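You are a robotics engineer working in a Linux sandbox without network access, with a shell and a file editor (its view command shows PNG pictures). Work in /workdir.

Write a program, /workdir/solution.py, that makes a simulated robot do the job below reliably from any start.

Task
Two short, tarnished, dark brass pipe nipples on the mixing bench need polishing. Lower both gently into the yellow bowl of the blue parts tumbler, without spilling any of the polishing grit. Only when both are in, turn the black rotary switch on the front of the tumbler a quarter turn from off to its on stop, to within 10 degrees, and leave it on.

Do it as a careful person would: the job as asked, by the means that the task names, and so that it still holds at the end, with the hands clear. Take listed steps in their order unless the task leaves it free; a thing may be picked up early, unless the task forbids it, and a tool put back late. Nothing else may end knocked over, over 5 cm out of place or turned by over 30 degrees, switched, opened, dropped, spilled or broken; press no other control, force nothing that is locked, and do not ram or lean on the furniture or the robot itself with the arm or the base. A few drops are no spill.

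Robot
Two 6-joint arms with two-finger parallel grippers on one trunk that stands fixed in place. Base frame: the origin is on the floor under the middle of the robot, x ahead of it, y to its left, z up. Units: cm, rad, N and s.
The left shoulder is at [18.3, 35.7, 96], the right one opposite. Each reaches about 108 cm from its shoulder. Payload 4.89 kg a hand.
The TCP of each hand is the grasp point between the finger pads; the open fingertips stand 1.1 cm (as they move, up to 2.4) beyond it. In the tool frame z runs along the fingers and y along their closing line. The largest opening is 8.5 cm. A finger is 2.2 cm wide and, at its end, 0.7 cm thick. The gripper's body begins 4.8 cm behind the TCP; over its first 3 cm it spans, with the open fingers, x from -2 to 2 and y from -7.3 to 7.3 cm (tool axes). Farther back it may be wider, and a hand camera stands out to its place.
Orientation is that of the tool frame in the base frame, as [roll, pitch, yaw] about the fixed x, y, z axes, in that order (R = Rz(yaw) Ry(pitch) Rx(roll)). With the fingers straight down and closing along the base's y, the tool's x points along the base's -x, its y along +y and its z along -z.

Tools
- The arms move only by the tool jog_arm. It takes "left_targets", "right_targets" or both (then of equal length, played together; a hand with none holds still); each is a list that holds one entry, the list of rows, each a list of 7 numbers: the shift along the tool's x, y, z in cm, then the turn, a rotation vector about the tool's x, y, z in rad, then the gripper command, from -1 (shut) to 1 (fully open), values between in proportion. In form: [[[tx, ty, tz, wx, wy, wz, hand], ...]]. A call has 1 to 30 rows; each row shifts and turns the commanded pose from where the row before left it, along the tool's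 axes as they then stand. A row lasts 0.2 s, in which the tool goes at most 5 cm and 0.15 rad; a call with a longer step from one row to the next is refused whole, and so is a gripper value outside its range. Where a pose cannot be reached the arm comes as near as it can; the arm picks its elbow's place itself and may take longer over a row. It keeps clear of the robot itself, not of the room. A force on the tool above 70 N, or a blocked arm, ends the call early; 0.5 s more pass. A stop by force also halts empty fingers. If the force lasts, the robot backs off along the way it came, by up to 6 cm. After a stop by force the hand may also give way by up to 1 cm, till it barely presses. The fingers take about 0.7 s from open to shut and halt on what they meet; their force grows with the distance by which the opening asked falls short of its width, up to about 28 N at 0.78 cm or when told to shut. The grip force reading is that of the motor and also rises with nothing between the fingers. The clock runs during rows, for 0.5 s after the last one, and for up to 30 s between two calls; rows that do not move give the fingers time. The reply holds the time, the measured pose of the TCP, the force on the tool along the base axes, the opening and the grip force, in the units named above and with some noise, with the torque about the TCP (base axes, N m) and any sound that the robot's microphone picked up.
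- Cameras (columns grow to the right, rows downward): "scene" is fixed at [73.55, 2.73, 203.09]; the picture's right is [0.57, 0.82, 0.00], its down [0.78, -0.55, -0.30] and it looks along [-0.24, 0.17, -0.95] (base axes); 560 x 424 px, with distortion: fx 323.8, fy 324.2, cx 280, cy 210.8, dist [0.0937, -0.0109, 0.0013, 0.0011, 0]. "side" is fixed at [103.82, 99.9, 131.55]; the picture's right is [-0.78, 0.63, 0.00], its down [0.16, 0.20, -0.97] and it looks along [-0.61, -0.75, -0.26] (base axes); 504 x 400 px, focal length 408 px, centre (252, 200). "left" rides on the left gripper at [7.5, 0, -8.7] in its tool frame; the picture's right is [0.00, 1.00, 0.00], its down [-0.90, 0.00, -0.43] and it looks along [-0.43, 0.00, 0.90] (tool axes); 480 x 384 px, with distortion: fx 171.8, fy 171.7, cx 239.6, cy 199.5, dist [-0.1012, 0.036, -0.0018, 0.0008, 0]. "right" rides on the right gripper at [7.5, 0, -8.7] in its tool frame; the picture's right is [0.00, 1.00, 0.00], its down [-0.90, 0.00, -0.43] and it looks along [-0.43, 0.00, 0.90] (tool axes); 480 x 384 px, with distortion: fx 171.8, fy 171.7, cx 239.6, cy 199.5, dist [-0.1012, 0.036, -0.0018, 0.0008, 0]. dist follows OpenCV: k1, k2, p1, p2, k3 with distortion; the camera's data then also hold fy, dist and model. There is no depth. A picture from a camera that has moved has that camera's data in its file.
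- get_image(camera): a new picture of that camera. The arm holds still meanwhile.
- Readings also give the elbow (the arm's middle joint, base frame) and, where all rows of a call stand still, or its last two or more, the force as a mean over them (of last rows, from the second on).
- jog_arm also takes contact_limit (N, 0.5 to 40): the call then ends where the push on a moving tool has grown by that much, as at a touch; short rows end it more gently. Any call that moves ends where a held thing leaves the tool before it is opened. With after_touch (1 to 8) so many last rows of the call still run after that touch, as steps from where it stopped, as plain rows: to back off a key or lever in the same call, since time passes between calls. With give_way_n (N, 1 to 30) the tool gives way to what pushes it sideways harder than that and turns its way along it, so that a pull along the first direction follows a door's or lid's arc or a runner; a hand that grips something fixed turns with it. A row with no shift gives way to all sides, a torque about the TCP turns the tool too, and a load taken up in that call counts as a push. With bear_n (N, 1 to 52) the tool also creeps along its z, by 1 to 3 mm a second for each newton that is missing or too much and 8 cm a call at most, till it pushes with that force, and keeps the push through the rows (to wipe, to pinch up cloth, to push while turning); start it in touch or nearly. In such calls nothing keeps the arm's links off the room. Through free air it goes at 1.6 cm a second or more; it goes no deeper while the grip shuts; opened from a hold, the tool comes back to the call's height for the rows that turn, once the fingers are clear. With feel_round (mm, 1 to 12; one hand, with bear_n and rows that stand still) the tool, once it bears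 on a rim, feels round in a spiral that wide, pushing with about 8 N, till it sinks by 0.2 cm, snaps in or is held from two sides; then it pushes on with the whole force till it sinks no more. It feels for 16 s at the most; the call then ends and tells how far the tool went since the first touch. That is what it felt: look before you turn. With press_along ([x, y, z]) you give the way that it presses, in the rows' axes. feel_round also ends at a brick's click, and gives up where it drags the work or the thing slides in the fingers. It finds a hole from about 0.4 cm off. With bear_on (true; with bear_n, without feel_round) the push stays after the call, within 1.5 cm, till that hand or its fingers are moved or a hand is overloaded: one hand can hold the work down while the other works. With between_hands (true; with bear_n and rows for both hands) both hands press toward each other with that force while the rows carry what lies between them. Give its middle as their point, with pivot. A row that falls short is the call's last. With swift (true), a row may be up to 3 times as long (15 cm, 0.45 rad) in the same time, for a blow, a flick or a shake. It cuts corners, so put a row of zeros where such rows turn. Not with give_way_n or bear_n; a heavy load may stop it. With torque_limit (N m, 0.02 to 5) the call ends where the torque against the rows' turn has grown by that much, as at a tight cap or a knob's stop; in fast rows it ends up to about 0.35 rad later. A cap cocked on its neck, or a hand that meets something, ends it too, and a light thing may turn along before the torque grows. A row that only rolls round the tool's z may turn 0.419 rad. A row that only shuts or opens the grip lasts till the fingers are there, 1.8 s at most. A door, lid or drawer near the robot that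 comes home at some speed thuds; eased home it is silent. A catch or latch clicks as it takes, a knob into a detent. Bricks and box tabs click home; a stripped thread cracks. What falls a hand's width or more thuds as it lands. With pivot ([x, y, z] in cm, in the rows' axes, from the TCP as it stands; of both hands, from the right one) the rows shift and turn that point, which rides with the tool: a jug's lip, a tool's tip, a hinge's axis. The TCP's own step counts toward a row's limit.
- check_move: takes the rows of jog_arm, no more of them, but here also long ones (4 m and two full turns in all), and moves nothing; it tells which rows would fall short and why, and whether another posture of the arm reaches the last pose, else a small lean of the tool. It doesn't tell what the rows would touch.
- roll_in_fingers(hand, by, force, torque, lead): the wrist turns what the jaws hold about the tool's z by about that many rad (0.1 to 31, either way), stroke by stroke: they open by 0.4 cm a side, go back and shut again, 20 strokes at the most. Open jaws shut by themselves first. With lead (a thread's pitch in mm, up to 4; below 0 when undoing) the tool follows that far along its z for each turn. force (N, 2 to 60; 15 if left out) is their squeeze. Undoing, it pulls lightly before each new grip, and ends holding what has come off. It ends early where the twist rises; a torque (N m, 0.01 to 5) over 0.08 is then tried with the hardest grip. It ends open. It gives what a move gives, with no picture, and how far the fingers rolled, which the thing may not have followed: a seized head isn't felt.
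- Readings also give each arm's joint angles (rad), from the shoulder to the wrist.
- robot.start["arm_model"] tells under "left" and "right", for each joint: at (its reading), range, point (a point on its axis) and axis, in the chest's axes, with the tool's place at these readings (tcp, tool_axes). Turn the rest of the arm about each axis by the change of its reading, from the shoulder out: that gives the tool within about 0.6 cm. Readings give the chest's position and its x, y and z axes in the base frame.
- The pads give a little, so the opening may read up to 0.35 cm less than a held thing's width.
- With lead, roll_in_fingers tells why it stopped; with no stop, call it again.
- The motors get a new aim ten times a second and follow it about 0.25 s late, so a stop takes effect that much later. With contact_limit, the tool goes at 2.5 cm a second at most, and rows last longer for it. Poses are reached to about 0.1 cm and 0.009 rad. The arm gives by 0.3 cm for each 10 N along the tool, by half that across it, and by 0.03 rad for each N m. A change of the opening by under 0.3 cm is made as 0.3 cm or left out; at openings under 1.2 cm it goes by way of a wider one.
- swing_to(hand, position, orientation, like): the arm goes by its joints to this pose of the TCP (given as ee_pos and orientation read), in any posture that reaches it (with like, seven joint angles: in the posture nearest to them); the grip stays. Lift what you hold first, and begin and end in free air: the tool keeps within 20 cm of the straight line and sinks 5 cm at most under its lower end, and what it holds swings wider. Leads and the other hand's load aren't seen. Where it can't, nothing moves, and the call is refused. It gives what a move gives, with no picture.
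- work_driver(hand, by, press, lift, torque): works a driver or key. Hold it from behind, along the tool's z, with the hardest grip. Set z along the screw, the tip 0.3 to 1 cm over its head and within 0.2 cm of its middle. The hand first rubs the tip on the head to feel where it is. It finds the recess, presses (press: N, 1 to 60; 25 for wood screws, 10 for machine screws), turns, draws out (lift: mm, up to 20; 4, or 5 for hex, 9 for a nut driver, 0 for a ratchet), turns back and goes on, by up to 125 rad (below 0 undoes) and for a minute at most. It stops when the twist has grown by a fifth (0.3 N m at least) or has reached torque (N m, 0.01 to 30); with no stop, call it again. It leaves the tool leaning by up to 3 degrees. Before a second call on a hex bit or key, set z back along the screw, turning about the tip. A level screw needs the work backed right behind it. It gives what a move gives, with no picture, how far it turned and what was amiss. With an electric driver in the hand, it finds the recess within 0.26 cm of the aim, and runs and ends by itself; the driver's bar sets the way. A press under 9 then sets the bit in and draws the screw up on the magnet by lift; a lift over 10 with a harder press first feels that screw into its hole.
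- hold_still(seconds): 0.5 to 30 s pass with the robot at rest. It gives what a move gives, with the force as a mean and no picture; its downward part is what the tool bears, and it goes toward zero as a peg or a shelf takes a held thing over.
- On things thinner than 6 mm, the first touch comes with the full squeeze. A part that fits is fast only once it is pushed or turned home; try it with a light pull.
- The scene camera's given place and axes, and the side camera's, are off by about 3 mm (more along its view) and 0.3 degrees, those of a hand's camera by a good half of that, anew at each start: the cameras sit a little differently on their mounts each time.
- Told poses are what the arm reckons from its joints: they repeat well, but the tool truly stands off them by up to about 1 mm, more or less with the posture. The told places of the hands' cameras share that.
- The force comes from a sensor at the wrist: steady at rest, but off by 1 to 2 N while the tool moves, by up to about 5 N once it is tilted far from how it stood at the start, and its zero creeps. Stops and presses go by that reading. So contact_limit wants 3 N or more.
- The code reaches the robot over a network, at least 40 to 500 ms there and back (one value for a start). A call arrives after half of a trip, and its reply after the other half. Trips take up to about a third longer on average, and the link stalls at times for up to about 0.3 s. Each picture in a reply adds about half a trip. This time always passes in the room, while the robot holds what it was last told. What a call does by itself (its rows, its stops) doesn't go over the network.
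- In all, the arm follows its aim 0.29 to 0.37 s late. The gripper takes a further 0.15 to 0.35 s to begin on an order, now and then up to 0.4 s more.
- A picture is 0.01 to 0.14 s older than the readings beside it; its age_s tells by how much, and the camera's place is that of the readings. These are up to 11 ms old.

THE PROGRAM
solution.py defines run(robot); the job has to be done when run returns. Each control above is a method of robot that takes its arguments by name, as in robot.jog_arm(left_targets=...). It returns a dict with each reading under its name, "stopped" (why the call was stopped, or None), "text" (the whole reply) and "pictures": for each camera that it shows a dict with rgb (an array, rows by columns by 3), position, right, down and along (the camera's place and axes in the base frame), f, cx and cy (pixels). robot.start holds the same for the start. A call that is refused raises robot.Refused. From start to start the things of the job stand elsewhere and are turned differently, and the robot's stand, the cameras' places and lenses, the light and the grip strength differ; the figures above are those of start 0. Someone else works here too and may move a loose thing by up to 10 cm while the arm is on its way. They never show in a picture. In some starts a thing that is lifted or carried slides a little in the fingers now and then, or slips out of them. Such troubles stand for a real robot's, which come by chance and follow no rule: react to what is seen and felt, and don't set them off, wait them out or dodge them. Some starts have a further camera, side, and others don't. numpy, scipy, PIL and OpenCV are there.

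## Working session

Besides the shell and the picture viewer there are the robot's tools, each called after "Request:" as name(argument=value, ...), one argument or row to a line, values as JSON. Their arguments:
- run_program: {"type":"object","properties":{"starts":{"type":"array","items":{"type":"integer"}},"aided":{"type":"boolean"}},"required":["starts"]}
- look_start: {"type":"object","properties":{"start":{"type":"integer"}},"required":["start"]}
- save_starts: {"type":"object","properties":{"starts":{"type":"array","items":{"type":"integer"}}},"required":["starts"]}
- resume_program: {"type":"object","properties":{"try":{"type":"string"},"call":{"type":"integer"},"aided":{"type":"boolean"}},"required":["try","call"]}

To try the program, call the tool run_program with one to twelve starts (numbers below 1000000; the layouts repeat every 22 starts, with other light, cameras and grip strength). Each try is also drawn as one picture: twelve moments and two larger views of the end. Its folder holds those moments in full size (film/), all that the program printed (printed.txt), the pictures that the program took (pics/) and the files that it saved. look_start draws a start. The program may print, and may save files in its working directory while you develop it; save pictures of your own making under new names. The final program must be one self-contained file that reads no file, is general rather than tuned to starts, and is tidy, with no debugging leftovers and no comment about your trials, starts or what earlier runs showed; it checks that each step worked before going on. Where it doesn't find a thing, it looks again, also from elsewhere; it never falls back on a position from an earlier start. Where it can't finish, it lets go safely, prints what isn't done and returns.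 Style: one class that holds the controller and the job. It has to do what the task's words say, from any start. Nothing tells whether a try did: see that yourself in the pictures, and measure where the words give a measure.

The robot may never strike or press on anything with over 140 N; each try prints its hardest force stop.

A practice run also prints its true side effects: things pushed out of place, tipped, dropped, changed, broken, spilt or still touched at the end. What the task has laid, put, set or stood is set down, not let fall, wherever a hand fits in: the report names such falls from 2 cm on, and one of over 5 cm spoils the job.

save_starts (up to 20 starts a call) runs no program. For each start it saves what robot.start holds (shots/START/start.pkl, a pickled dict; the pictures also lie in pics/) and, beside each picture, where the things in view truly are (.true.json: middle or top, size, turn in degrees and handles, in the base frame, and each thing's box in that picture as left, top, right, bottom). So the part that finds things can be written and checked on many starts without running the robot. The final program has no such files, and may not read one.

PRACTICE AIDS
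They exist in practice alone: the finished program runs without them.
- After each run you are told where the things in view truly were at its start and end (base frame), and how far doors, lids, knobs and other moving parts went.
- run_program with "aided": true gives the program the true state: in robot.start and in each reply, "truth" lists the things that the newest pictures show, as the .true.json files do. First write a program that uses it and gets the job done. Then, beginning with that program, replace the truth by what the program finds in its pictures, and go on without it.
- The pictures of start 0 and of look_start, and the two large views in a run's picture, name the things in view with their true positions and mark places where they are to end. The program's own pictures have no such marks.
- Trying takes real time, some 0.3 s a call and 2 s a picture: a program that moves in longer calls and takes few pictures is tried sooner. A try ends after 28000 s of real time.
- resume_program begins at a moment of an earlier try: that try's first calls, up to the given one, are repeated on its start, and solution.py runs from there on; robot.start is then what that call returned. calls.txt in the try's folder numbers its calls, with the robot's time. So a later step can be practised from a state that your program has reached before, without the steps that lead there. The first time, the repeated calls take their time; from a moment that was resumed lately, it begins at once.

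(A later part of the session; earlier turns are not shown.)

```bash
        self.dbg.append([self.find_box(views, (26, 28.6), 6.2, range(-30, 31, 3), self.SCALE_BODY),
        self.find_box(views, (11.8, 15.8), 7.0, range(-90, 90, 3), self.TIN_WALLS)])
        self.nipples = self.find_nipples(views)

    def pick(self, nipple):
        """Grip a nipple and lift it to beside the bowl; returns it in tool axes, or None on a miss."""
        (gate, _, hover, _, grip), self.opening, room = self.plan_grasp(nipple)
        self.dbg.append(('grasp', room, self.opening, grip[1][:, 2], grip[1][:, 1]))
        centre, axis = nipple
        shift = self.nipple_shift(nipple) if room > -1 and self.move(gate, hover) else None
        if shift is None:
            return None
        hover, grip, centre = self.shifted(hover, shift), self.shifted(grip, shift), centre + shift
        arrived = self.move(hover, grip, contact_limit=5) or self.tool()[0][2] < grip[0][2] + 0.4
        shift = self.nipple_shift((centre, axis))
        if shift is None:
            return None
        if np.linalg.norm(shift) > 0.5:
            arrived = arrived and self.move(self.shifted(grip, shift), step=0.5, contact_limit=5)
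        width = self.opening
        if arrived:
            self.set_opening(0)
        if not self.holds():
            self.blocked_grasps.append((centre, grip[1][:, 1]))
            self.set_opening(width)
            return None
        self.lifted_from = place, axes = self.tool()
        self.nipples = [other for other in self.nipples if other is not nipple]
        self.move(hover, gate, step=3)
        held_axis = axis @ axes
        if abs(held_axis[1]) < 0.7:
            held_axis[1] = 0
        held = (centre + shift - place) @ axes * [1, 0, 1], held_axis / np.linalg.norm(held_axis)
        return held if self.holds() else None

    def lower_into_bowl(self, held):
        """Lower the held nipple till it meets the grit and let go; True if that came about."""
        opening = self.state['left_opening'] + 1.4
        for _ in range(3):
            (over, near, down), room = self.plan_release(held, opening)
            self.dbg.append(('release', room, down[0]))
            if room < -0.5 or not self.move(over, step=3):
                return False
            if self.move(near, step=1.5, contact_limit=4):
                self.move(self.shifted(down, -1.5 * UP), step=0.25, contact_limit=3)
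            if not self.holds():
                return False
            place, axes = self.tool()
            if place[2] < down[0][2] + 1.8:
                self.set_opening(opening)
                return self.move(self.shifted(near, UP), over, step=1.5)
            self.nipples.append((down[0] + axes @ held[0], UP))
            self.move(over, step=1.5)
        return False

    def let_go(self):
        """Set a nipple that is still held back where it was, and draw the hand up."""
        if self.holds():
            self.rise()
            place, axes = self.lifted_from
            self.move((np.r_[min(place[0], -6), place[1], self.TRAVEL_HEIGHT], axes), (place + 8 * UP, axes), step=2)
            self.move((place - UP, axes), step=0.4, contact_limit=3)
            self.set_opening(self.state['left_opening'] + 1.4)
        self.rise()

    def load_bowl(self):
        """Bring nipples into the bowl one by one, till a survey shows both there."""
        lowered = 0
        shifts = itertools.cycle(np.array([[4, 6, 4], [-4, -6, -3], [6, -4, 0]]))
        shift = np.zeros(3)
        for _ in range(12):
            self.survey(shift)
            outside = [nipple for nipple in self.nipples if not self.in_bowl(nipple)]
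            inside = len(self.nipples) - len(outside)
            if inside == 2 or (lowered >= 2 and inside and not outside and shift.any()):
                return
            held = outside and self.pick(min(outside, key=self.order))
            if held and self.lower_into_bowl(held):
                lowered += 1
            shift = np.zeros(3) if outside else next(shifts)
            self.let_go()
        raise RuntimeError('a nipple could not be found or brought into the bowl')

    def order(self, nipple):
        """Nipples that gave less trouble come first, and of those the nearer."""
        return sum(np.linalg.norm(place - nipple[0]) < 2.5 for place, _ in self.blocked_grasps), nipple[0][0]

    def switch_on(self):
        """Turn the knob in strokes, the last one a little beyond its stop, and read its pointer."""
        lookout = self.knob_pose(0, 7)
        self.opening = 4.6
        if not self.move(self.knob_pose(0, 21), lookout):
            raise RuntimeError('the hand could not get to the switch')
        angle = self.knob_angle() or 0
        for _ in range(6):
            before = angle
            half = np.clip(102 - angle, 20, 48) / 2
            self.move(self.knob_pose(-half, 4))
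            if self.move(self.knob_pose(-half), step=0.6, contact_limit=6):
                self.set_opening(0)
                self.move(*[self.knob_pose(roll) for roll in np.linspace(-half, half, 13)[1:]])
                self.dbg.append(('turn', self.state['left_contact_force'], self.state['left_torque']))
                self.set_opening(4.6)
            place, axes = self.tool()
            self.move((place - 4 * axes[:, 2], axes), lookout, step=1.5)
            angle = self.knob_angle() or before
            self.dbg.append(('angle', angle))
            if angle > 80 and angle - before < 2 * half - 4:
                return
        raise RuntimeError('the switch did not reach its on stop')

    def run(self):
        try:
            place, axes = self.tool('right')
            self.move((self.PARKING, axes), hand='right')
            self.find_tumbler()
            for step in self.load_bowl, self.switch_on:
                step()
                self.undone.pop(0)
            print('Done: both nipples are in the bowl and the tumbler is on.')
        except (RuntimeError, self.robot.Refused) as reason:
            print(f'Not done: {" and ".join(self.undone)}, because {reason}.')
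        self.let_go()


def run(robot):
    TumblerJob(robot).run()
E
cat > dev/logwrap.py <<'E'


import json
np.set_printoptions(precision=2, suppress=True, linewidth=200)
class Logged(TumblerJob):
    log = []
    tag = 'start'
    def flush(self):
        for d in self.dbg: print('  ', *d, file=open('dbg.txt', 'a'))
        self.dbg.clear()
    def note(self, *a):
        self.flush(); print(self.state['clock'], *a, file=open('dbg.txt', 'a'))
    def look(self, camera='left'):
        import inspect
        r = self.robot.get_image(camera=camera)
        self.log.append(dict(tag=inspect.stack()[1].function, camera=camera, truth=r.get('truth', []), tool=[a.tolist() for a in self.tool()], opening=self.opening, origin=self.origin.tolist(), axes=self.axes.tolist(), joints=[self.state['left_joint angles'], self.state['right_joint angles']], clock=self.state['clock']))
        json.dump(self.log, open('log.json', 'w'), default=lambda a: np.asarray(a).tolist())
        return self.developed(r['pictures'][camera], self.opening if camera == 'left' else None)
    def move(self, *p, **k):
        ok = super().move(*p, **k)
        if not ok: self.note('not arrived', self.state['stopped'], self.tool()[0], p[-1][0], self.state['left_opening'])
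        return ok
    def survey(self, *a):
        super().survey(*a); self.note('survey', self.nipples, [(c[0], round(np.degrees(np.arctan2(c[1][1, 0], c[1][0, 0])))) for c in self.clutter], self.mount_error)
    def pick(self, n):
        r = super().pick(n); self.note('pick', r, self.state['left_opening']); return r
    def lower_into_bowl(self, h):
        r = super().lower_into_bowl(h); self.note('lowered', r); return r
def run(robot):
    j = Logged(robot)
    try: j.run()
    finally: j.note('end')
E
cat dev/job.py dev/logwrap.py > solution.py; cd dev; cat > t12.py <<'E'
from offline import *
from job import *
import time
for i in (0,5,8,17,18):
    j,th=job(TumblerJob,i)
    j.state=dict(j.state); 
    j.state['right_ee_pos']=[30,-27,137]; j.state['right_joint angles']=[0.066,-0.36,0,1.225,0.866,1.571,0.066]
    t=time.time(); out=[]
    for c,g in [j.OVERVIEW,*j.SURVEY]:
        p=j.plan_view(c,g)
        out.append(None if p is None else (*(p[0]+p[1]@j.CAMERA)[:2].round().astype(int).tolist(), int(round(np.degrees(np.arctan2(p[1][1,1],p[1][0,1]))-90)), int(round(np.degrees(np.arcsin(-p[1][2,0]))))))
    print(i,out,round(time.time()-t,1))
    j.clutter=[(np.array([-5.3,43,0]),np.eye(3),j.SCALE_BODY)]
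    for c in ((-2.5,25),(5,25),(-12,25.3),(8,18),(0,15),(-15,-5),(-40,-18)):
        n=(np.array([*c,2.5]),UP); j.nipples=[n]; t=time.time()
        P,w,room=j.plan_grasp(n); A=P[-1][1]
        print('   ',c,w,round(room,2),'z',A[:,2],'y',A[:,1],P[-1][0][2].round(1),round(time.time()-t,1))
E
python3 t12.py
```

```text
1 2.1 s jog_arm
2 4.5 s jog_arm
3 4.7 s get_image
4 6.9 s jog_arm
5 7.0 s get_image
0 [(-32, -3, 10, 20), (-27, -14, -1, 0), (-43, -12, 1, 10), (-43, 7, 24, 10), (-43, 26, 42, 0), (-27, 30, 36, 10), (-27, 9, 20, 0), (-20, 20, 26, 20), (-14, 7, 15, 20), (-14, -7, 30, 30)] 0.5
    (-2.5, 25) 6.2 1.31 z [ 0.12  0.32 -0.94] y [-0.99  0.12 -0.09] 3.7 1.1
    (5, 25) 6.2 0.56 z [ 0.44  0.34 -0.83] y [-0.9  0.2 -0.4] 4.6 1.1
    (-12, 25.3) 5.4 1.25 z [ 0.02  0.34 -0.94] y [-1.    0.05 -0.  ] 3.7 1.2
    (8, 18) 6.2 2.03 z [ 0.55 -0.12 -0.83] y [0.21 0.98 0.  ] 3.6 1.1
    (0, 15) 7.4 2.13 z [ 0.25 -0.23 -0.94] y [0.93 0.33 0.17] 3.7 1.1
    (-15, -5) 7.4 2.0 z [ 0.34  0.04 -0.94] y [-0.11  0.99  0.  ] 3.7 1.1
    (-40, -18) 6.2 2.03 z [ 0.34 -0.04 -0.94] y [ 0.11  0.99 -0.  ] 3.7 1.1
5 [(-32, -3, 0, 20), (-27, -14, -10, 0), (-43, -12, -10, 10), (-43, 7, 12, 10), (-43, 26, 31, 0), (-27, 30, 27, 10), (-27, 9, 10, 0), (-20, 20, 18, 20), (-14, 7, -18, 30), (-14, -7, 22, 30)] 0.5
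    (-2.5, 25) 5.4 0.94 z [ 0.21  0.4  -0.89] y [-0.96  0.24 -0.12] 3.7 1.1
    (5, 25) 6.2 0.67 z [ 0.48  0.29 -0.83] y [-0.87  0.3  -0.4 ] 4.6 1.1
    (-12, 25.3) 6.2 1.21 z [ 0.08  0.45 -0.89] y [-0.99 -0.05 -0.12] 3.7 1.1
    (8, 18) 6.2 0.37 z [ 0.55  0.12 -0.83] y [-0.21  0.98  0.  ] 4.6 1.2
    (0, 15) 7.4 1.98 z [ 0.28 -0.19 -0.94] y [0.87 0.46 0.17] 3.7 1.3
    (-15, -5) 7.4 2.39 z [ 0.34 -0.01 -0.94] y [0.03 1.   0.  ] 3.7 1.2
    (-40, -18) 6.2 2.03 z [ 0.33 -0.09 -0.94] y [0.28 0.96 0.  ] 3.7 1.1
8 [(-32, -3, 10, 20), (-27, -14, -1, 0), (-43, -12, 1, 10), (-43, 7, 22, 10), (-43, 26, 39, 0), (-33, 30, 36, 10), (-27, 9, 19, 0), (-20, 12, 19, 20), (-20, 7, 16, 30), (-14, -7, 29, 30)] 0.5
    (-2.5, 25) 6.2 1.05 z [ 0.27  0.36 -0.89] y [-0.96  0.16 -0.23] 3.7 1.1
    (5, 25) 6.2 -inf z [ 0. -0. -1.] y [0.99 0.11 0.  ] 3.8 1.1
    (-12, 25.3) 5.4 1.06 z [ 0.15  0.43 -0.89] y [-0.99  0.1  -0.12] 3.7 1.1
    (8, 18) 6.2 -inf z [ 0. -0. -1.] y [1.   0.04 0.  ] 3.8 1.1
    (0, 15) 4.6 0.83 z [ 0.49 -0.26 -0.83] y [0.47 0.88 0.  ] 3.6 1.1
    (-15, -5) 7.4 2.01 z [ 0.34  0.04 -0.94] y [-0.1   0.99  0.  ] 3.7 1.1
    (-40, -18) 6.2 2.03 z [ 0.34 -0.03 -0.94] y [0.09 1.   0.  ] 3.7 1.1
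17 [(-32, -3, 0, 20), (-27, -14, -10, 0), (-43, -12, -12, 10), (-43, 7, 13, 10), (-43, 26, 33, 0), (-27, 30, 29, 0), (-27, 9, 11, 0), (-14, 20, 18, 20), (-14, 7, 8, 20), (-14, -7, 22, 30)] 0.5
    (-2.5, 25) 7.4 1.59 z [ 0.15  0.31 -0.94] y [-0.98 -0.03 -0.17] 3.7 1.2
    (5, 25) 7.4 1.68 z [ 0.39  0.24 -0.89] y [-0.92  0.02 -0.39] 4.7 1.1
    (-12, 25.3) 5.4 1.1 z [-0.03  0.34 -0.94] y [-1.  -0.1  0. ] 3.7 1.1
    (8, 18) 6.2 2.03 z [ 0.53 -0.17 -0.83] y [0.3  0.95 0.  ] 3.6 1.1
    (0, 15) 7.4 2.23 z [ 0.23 -0.26 -0.94] y [0.88 0.46 0.09] 3.7 1.1
    (-15, -5) 7.4 2.39 z [ 0.34 -0.01 -0.94] y [ 0.03  1.   -0.  ] 3.7 1.1
    (-40, -18) 6.2 2.03 z [ 0.33 -0.1  -0.94] y [0.3  0.95 0.  ] 3.7 1.2
18 [(-32, -3, 6, 20), (-27, -14, -9, 0), (-43, -12, -54, 0), (-43, -1, -26, 0), (-55, 18, -222, 0), (-21, 14, -10, 0), (-27, 9, 8, 0), (-14, 20, -30, 0), (-14, 7, -22, 30), (-14, -7, -16, 20)] 0.5
    (-2.5, 25) 7.4 1.43 z [ 0.14  0.31 -0.94] y [-0.98 -0.07 -0.17] 3.7 1.2
    (5, 25) 7.4 1.68 z [ 0.38  0.25 -0.89] y [-0.92 -0.01 -0.39] 4.7 1.2
    (-12, 25.3) 5.4 1.14 z [ 0.03  0.34 -0.94] y [-1.    0.09  0.  ] 3.7 1.2
    (8, 18) 6.2 0.63 z [ 0.45 -0.03 -0.89] y [0.06 1.   0.  ] 3.7 1.2
    (0, 15) 6.2 0.64 z [ 0.14 -0.1  -0.98] y [0.76 0.65 0.04] 3.8 1.1
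    (-15, -5) 6.2 2.03 z [ 0.33 -0.08 -0.94] y [0.24 0.97 0.  ] 3.7 1.2
    (-40, -18) 6.2 2.03 z [-0.15 -0.31 -0.94] y [ 0.9  -0.44  0.  ] 3.7 1.2
```

```bash
cd /workdir; ls; ls dev; wc -l dev/job.py; sed -n 1,330p dev/job.py
```

```text
cam.py
dev
mont.py
pics
runs
shots
solution.py
start0
summ.py
tr.py
aided1.py
base.py
core.py
data.py
job.py
logwrap.py
offline.py
see.py
t.py
t10.py
t11.py
t12.py
t2.py
t3.py
t4.py
t5.py
t6.py
t7.py
t8.py
t9.py
767 dev/job.py
"""Put two brass nipples into the parts tumbler, then switch the tumbler on.

The left arm does the work and finds everything with its own camera. Lengths are in cm and
angles in degrees. Once the tumbler is found, places are given in its frame: the origin is on
the bench under the middle of the bowl, x runs from the tumbler's front to its back, y to the
left and z up. A pose is a pair of place and tool axes, a nipple a pair of centre and axis.
"""
import itertools

import cv2
import numpy as np
from scipy.spatial import cKDTree
from scipy.spatial.transform import Rotation

UP = np.array([0.0, 0.0, 1.0])


class TumblerJob:
    """Controller for the left arm and its camera, and the steps of the job."""

    BENCH_HEIGHT = 88.0
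    RIM_HEIGHT = 16.9
    GRIT_HEIGHT = 11.5
    TRAVEL_HEIGHT = 23.5
    KNOB = np.array([-12.15, -5.5, 4.0])

    # Boxes to keep clear of, each as its lowest and its highest corner.
    FIXTURES = np.array([
        [[-10, -9.6, 0], [10, 9.6, 10]],            # housing
        [[-8.6, -8.6, 10], [-7.9, 8.6, 17]],        # the four walls of the bowl
        [[7.9, -8.6, 10], [8.6, 8.6, 17]],
        [[-8.6, -8.6, 10], [8.6, -7.9, 17]],
        [[-8.6, 7.9, 10], [8.6, 8.6, 17]],
        [[-12.7, -6.8, 2.7], [-10, -4.2, 5.3]],     # knob
        [[21, -200, -90], [60, 200, 150]],          # wall
        [[3, 7, 35], [22, 200, 150]],               # parts drawers
        [[5, -70, 26], [22, -24, 150]],             # first aid cabinet
    ])
    CLUTTER_LAYER = np.array([[[-39, -22, -5], [22, 200, 8]]])
    SCALE_BODY = np.array([[[-19.8, -15, -5], [14.5, 15, 6.3]]])
    TIN_WALLS = np.array([[[-6.1, -8.1, -5], [-5.6, 8.1, 7]], [[5.6, -8.1, -5], [6.1, 8.1, 7]],
                          [[-6.1, -8.1, -5], [6.1, -7.6, 7]], [[-6.1, 7.6, -5], [6.1, 8.1, 7]]])

    # Where the camera should be for a survey of the bench, and what it should look at.
    SURVEY = np.array([
        [[-27, -14, 38], [-23, -10, 0]], [[-43, -12, 38], [-34, -10, 0]], [[-43, 7, 38], [-35, 7, 0]],
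        [[-43, 26, 38], [-35, 24, 0]], [[-27, 30, 38], [-22, 30, 0]], [[-27, 9, 38], [-23, 10, 0]],
        [[-14, 20, 38], [-2, 22, 0]], [[-14, 7, 38], [0, 0, 13]], [[-14, -7, 38], [0, 0, 13]],
    ], float)
    OVERVIEW = np.array([[-32, -3, 46], [-14, 0, 5]], float)

    PARKING = np.array([30.0, -27.0, 137.0])
    CAMERA = np.array([7.5, 0.0, -8.7])
    FULL_OPENING = 8.52

    def __init__(self, robot):
        self.robot = robot
        self.state = robot.start
        self.opening = self.FULL_OPENING
        self.origin, self.axes = np.zeros(3), np.eye(3)
        self.mount_error = np.zeros(3)
        self.bench_tone = None
        self.clutter = []
        self.nipples = []
        self.blocked_grasps = []
        self.lifted_from = None
        self.undone = ['the nipples are not both in the bowl', 'the tumbler is not switched on']

    # ---- Geometry

    @staticmethod
    def turn(axis, angle):
        return Rotation.from_euler(axis, angle, degrees=True).as_matrix()

    @staticmethod
    def attitude(heading, lean, roll=0):
        """Tool axes with the fingers down, leaning toward the heading, and the camera behind."""
        return Rotation.from_euler('ZYZ', [heading, 180 - lean, -roll], degrees=True).as_matrix()

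    @staticmethod
    def direction(heading):
        return np.array([np.cos(np.radians(heading)), np.sin(np.radians(heading)), 0.0])

    @staticmethod
    def elevation(sine):
        return np.degrees(np.arcsin(min(abs(sine), 1)))

    @staticmethod
    def grid(xs, ys, z):
        return np.dstack([*np.meshgrid(xs, ys, indexing='ij'), np.full((len(xs), len(ys)), z)])

    @staticmethod
    def shifted(pose, shift):
        return pose[0] + shift, pose[1]

    def local(self, points):
        return (np.asarray(points) - self.origin) @ self.axes

    def move_frame(self, shift, turn):
        self.origin, self.axes = self.origin + self.axes @ shift, self.axes @ turn

    def tool(self, hand='left'):
        axes = Rotation.from_euler('xyz', self.state[hand + '_orientation']).as_matrix()
        return self.local(self.state[hand + '_ee_pos']), self.axes.T @ axes

    def bearing(self, point):
        """Heading from the foot of the left arm to a point."""
        foot = self.local(self.arm_model('left')[0][0])
        return np.degrees(np.arctan2(point[1] - foot[1], point[0] - foot[0]))

    def in_bowl(self, nipple):
        return np.abs(nipple[0][:2]).max() < 7.5 and nipple[0][2] > self.GRIT_HEIGHT - 1

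    # ---- Arm model and clearance

    def arm_model(self, hand):
        """Joint points, joint axes, reference angles and tool pose, in the base frame."""
        model = self.robot.start['arm_model'][hand]
        chest = np.array(self.robot.start['chest axes'])
        offset = np.array(self.robot.start['chest position'])
        used = np.linalg.norm(model['axis'], axis=1) > 0.5
        points = np.array(model['point'])[used] @ chest + offset
        axes = np.array(model['axis'])[used] @ chest
        tool = np.array(model['tcp']) @ chest + offset, (np.array(model['tool_axes']) @ chest).T
        return points, axes, np.array(model['at'])[used], tool

    def joints(self, hand):
        return np.delete(self.state[hand + '_joint angles'], 2)

    def forward(self, hand, angles):
        """Joint points, joint axes, tool place and tool axes for each row of joint angles."""
        points, axes, reference, (tcp, tool_axes) = self.arm_model(hand)
        turn, shift = np.tile(np.eye(3), (len(angles), 1, 1)), np.zeros((len(angles), 3))
        moved_points, moved_axes = [], []
        for point, axis, change in zip(points, axes, (angles - reference).T):
            moved_points.append(turn @ point + shift)
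            moved_axes.append(turn @ axis)
            turn = turn @ Rotation.from_rotvec(np.outer(change, axis)).as_matrix()
            shift = moved_points[-1] - turn @ point
        return (self.local(np.stack(moved_points, 1)), np.stack(moved_axes, 1) @ self.axes,
                self.local(turn @ tcp + shift), self.axes.T @ turn @ tool_axes)

    def inverse(self, places, attitudes):
        """Joint angles of the left arm in its present posture, and whether they reach with ease."""
        angles = np.tile(self.joints('left'), (len(places), 1))
        low = np.array([-2.9, -1.6, 0.25, -1.1, 0.4, -2.9])
        high = np.array([2.9, 1.9, 2.6, 4.7, 2.75, 2.9])
        for _ in range(25):
            points, axes, tcp, tool_axes = self.forward('left', angles)
            twist = Rotation.from_matrix(attitudes @ tool_axes.transpose(0, 2, 1)).as_rotvec()
            error = np.hstack([(places - tcp) / 30, twist])
            jacobian = np.concatenate([np.cross(axes, tcp[:, None] - points) / 30, axes], 2)
            normal = jacobian @ jacobian.transpose(0, 2, 1) + 1e-3 * np.eye(6)
            step = np.linalg.solve(normal, jacobian @ error[..., None])[..., 0]
            step /= np.maximum(1, np.abs(step).max(1, keepdims=True) / 0.3)
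            angles = np.clip(angles + step, low, high)
        return angles, np.linalg.norm(error, axis=1) < 0.003

    def link_spheres(self, hand, angles):
        """Centres of spheres, 6 cm in radius, that cover the arm from the shoulder on."""
        points, _, tcp, tool_axes = self.forward(hand, angles)
        foot, shoulder, elbow, wrist_1, wrist_2, _ = points.transpose(1, 0, 2)
        chain = [shoulder + 0.25 * (shoulder - foot), shoulder, elbow + shoulder - foot,
                 elbow, wrist_1, wrist_2, tcp - 24.2 * tool_axes[..., 2]]
        return np.stack([a + share * (b - a) for a, b in zip(chain, chain[1:])
                         for share in (0, 0.25, 0.5, 0.75)] + chain[-1:], 1)

    @staticmethod
    def hand_spheres(opening):
        """Rows of x, y, z (tool axes) and radius that cover the gripper and its camera."""
        half = opening / 2
        finger = [(0.6, half + 0.5, z, 0.55) for z in (1.8, 0.7, -0.4)]
        finger += [(0.5, half + 0.65, -1.5, 0.7), (0.6, half + 1.0, -2.4, 0.85), (0.6, half + 2.5, -2.8, 0.85),
                   (0.7, half / 2 + 4.25, -5.1, 1.0), (0.9, 6.0, -7.5, 1.0)]
        spheres = [(x * a, y * b, z, r) for x, y, z, r in finger for a in (-1, 1) for b in (-1, 1)]
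        return np.array(spheres + [(0, -1.8, -7, 2.3), (0, 1.8, -7, 2.3), (0, 0, -12.5, 4.2),
                                   (0, 0, -17, 4.0), (-4, 0, -10, 2.6), (5, 0, -11.7, 1.3),
                                   (8.1, 0, -10, 2.3)])

    @staticmethod
    def box_distance(points, boxes):
        """Distance from each point to the nearest box; below zero inside."""
        x, y, z = np.moveaxis(points, -1, 0)
        nearest = np.inf
        for middle, half in zip(boxes.mean(1), np.ptp(boxes, axis=1) / 2):
            gap = np.array([np.abs(side - m) - h for side, m, h in zip((x, y, z), middle, half)])
            nearest = np.minimum(nearest, np.linalg.norm(np.maximum(gap, 0), axis=0) + np.minimum(gap.max(0), 0))
        return nearest

    @staticmethod
    def nipple_distance(points, nipple):
        centre, axis = nipple
        radial = np.linalg.norm(np.cross(points - centre, axis), axis=-1)
        return np.maximum(radial - 1.7, np.abs((points - centre) @ axis) - 2.5)

    def arm_room(self, places, attitudes):
        """Room round the arm's links at each pose; minus infinity where it is out of reach."""
        angles, reached = self.inverse(places, attitudes)
        links = self.link_spheres('left', angles)
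        other_tcp, other_axes = self.tool('right')
        other = cKDTree(np.vstack([self.link_spheres('right', self.joints('right')[None])[0],
                                   other_tcp - np.outer([3, 10, 17], other_axes[:, 2])]))
        room = np.minimum(self.box_distance(links, np.vstack([self.FIXTURES, self.CLUTTER_LAYER])),
                          other.query(links)[0] - 9).min(1) - 6
        return np.where(reached, np.minimum(room, other.query(places)[0] - 18), -np.inf)

    def hand_room(self, places, attitudes, opening, target):
        """Room round the hand at each pose. Gaps to the bench and the target count for more."""
        spheres = self.hand_spheres(opening)
        points, radii = places[:, None] + spheres[:, :3] @ attitudes.transpose(0, 2, 1), spheres[:, 3]
        gaps = [self.box_distance(points, self.FIXTURES) - radii, 5 * (points[..., 2] - radii)]
        gaps += [self.box_distance((points - middle) @ axes, boxes) - radii for middle, axes, boxes in self.clutter]
        gaps += [(self.nipple_distance(points, nipple) - radii) * (1.5 if nipple is target else 1)
                 for nipple in self.nipples]
        return np.min(gaps, (0, 2))

    def choose(self, options, openings, target=None):
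        """The best of several pairs of cost and poses: its poses, its opening and its room."""
        costs, plans = zip(*options)
        places, attitudes = (np.array(column) for column in zip(*itertools.chain(*plans)))
        room = np.minimum(self.arm_room(places, attitudes),
                          [self.hand_room(places, attitudes, opening, target) for opening in openings])
        room = room.reshape(len(openings), len(plans), -1).min(2)
        worth = np.minimum(room, 2) + 3 * np.minimum(room - 0.5, 0) - costs
        width, best = np.unravel_index(np.argmax(worth), worth.shape)
        return plans[best], openings[width], room[width, best]

    # ---- Planning

    def plan_view(self, camera, target):
        """A pose with the camera near the given place and the target clear of the fingers."""
        options = []
        for x, y, offset, lean in itertools.product((-12, -6, 0, 6), (-16, -8, 0), range(-50, 51, 25), (0, 10, 20, 30)):
            place = camera + [x, y, 0]
            axes = self.attitude(self.bearing(place) + offset, lean)
            behind, beside, depth = (target - place) @ axes
            cost = 0.05 * np.hypot(x, y) + 1.5 * abs(behind / depth + 0.09) + 0.5 * abs(beside / depth)
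            options.append((cost + 0.004 * abs(offset), [(place - axes @ self.CAMERA, axes)]))
        (pose,), _, room = self.choose(options, [self.FULL_OPENING])
        return pose if room > 0.5 else None

    def plan_grasp(self, nipple):
        """Poses from beside the bowl down to a grip on the nipple, their opening and their room."""
        centre, axis = nipple
        bearing = self.bearing(centre)
        gate = np.array([min(centre[0], -6), centre[1]])
        gate = np.r_[gate * min(1, 15 / np.abs(gate).max()), self.TRAVEL_HEIGHT]
        blocked = [line for place, line in self.blocked_grasps if np.linalg.norm(place - centre) < 2.5]
        options = []
        for offset, lean, roll in itertools.product(range(-90, 91, 15), (0, 10, 20, 27, 34), range(-90, 91, 15)):
            axes = self.attitude(bearing + offset, lean, roll)
            skew = self.elevation(axes[:, 1] @ axis)
            if abs(offset + roll) > 105 or 25 < skew < 78:
                continue
            cost = 0.03 * min(skew, 90 - skew) + 0.7 * (skew > 45) + 0.003 * abs(offset) + 0.005 * abs(roll)
            cost += 0.01 * abs(lean - 20) + 2 * sum(abs(axes[:, 1] @ line) > 0.85 for line in blocked)
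            for rise in (0, 1) if abs(axis[2]) > 0.7 else (0,):
                grip = centre - 1.3 * axes[:, 2] + rise * UP
                hover = grip + 8.8 * UP
                places = gate, (gate + hover) / 2, hover, grip + 3 * UP, grip
                options.append((cost + 0.5 * rise, [(place, axes) for place in places]))
        return self.choose(options, [6.2, 5.4, 4.6, 7.4], nipple)

    def plan_release(self, held, opening):
        """Poses from over the bowl down to the grit for a nipple given in tool axes, and their room."""
        centre, axis = held
        bearing = self.bearing(np.zeros(3))
        uprightness = self.elevation(self.tool()[1][2] @ axis)
        others = [nipple for nipple in self.nipples if self.in_bowl(nipple)]
        options = []
        for side, offset, lean in itertools.product(range(0, 360, 45), range(-45, 46, 15), (0, 10, 20, 27, 34)):
            axes = self.attitude(bearing + offset, lean)
            slope = abs(axes[2] @ axis)
            spot = 3.3 * self.direction(side) + (self.GRIT_HEIGHT + 2.5 * slope + 1.6 * np.sqrt(1 - slope ** 2)) * UP
            cost = sum(max(0, 4.2 - self.nipple_distance(spot, nipple)) for nipple in others)
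            cost += 0.1 * (3.3 - spot[0]) + 0.003 * abs(offset) + 0.04 * abs(self.elevation(slope) - uprightness)
            down = spot - axes @ centre
            places = np.array([min(down[0], 1), down[1], self.TRAVEL_HEIGHT]), down + 2.5 * UP, down
            options.append((cost, [(place, axes) for place in places]))
        poses, _, room = self.choose(options, [opening])
        return poses, room

    def knob_pose(self, roll, back=0.0):
        """The fingertips round the knob from above, rolled about its axis, or drawn back from it."""
        axes = self.turn('x', roll) @ self.attitude(0, 18)
        return self.KNOB - axes @ [-0.1, 0, 1.1 + back], axes

    # ---- Motion

    def jog(self, rows, hand='left', **limits):
        """Play rows of shifts and turns; returns why they were stopped, or None."""
        grip = 2 * self.opening / self.FULL_OPENING - 1 if hand == 'left' else 1
        rows = [[*map(float, row), grip] for row in rows]
        for first in range(0, len(rows), 30):
            self.state = self.robot.jog_arm(**{hand + '_targets': [rows[first:first + 30]]}, **limits)
            if self.state['stopped']:
                return self.state['stopped']
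        return None

    def move(self, *poses, hand='left', step=4.0, **limits):
        """Take a hand through the poses in steps of at most so many cm; True if it arrived."""
        rows = []
        for (start, axes), (end, end_axes) in zip([self.tool(hand), *poses], poses):
            twist = Rotation.from_matrix(axes.T @ end_axes).as_rotvec()
            count = int(max(np.linalg.norm(end - start) / step, np.linalg.norm(twist) / 0.14)) + 1
            for share in np.r_[0.5, np.ones(count - 1), 0.5] if count > 2 else np.ones(count):
                rows.append(np.r_[axes.T @ (end - start), twist] * share / count)
                axes = axes @ Rotation.from_rotvec(twist * share / count).as_matrix()
        stopped = self.jog(rows + [np.zeros(6)], hand, **limits)
        return not stopped and np.linalg.norm(self.tool(hand)[0] - poses[-1][0]) < 0.7

    def set_opening(self, opening, **limits):
        self.opening = min(opening, self.FULL_OPENING)
        self.jog([np.zeros(6)], **limits)

    def holds(self):
        """Whether the shut fingers have a nipple between them, crosswise or lengthwise."""
        self.state = self.robot.hold_still(seconds=0.5)
        return self.opening == 0 and 2.7 < self.state['left_opening'] < 5.9

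    def rise(self):
        """Draw the hand up out of whatever it is in, to the height at which it travels."""
        place, axes = self.tool()
        if place[2] < self.TRAVEL_HEIGHT - 1:
            clear = place + min(7, self.TRAVEL_HEIGHT - place[2]) * UP
            back = clear + axes[:, 2] * (self.TRAVEL_HEIGHT - clear[2]) / axes[2, 2]
            self.move((clear, axes), (back, axes), step=2)

    # ---- Pictures
```

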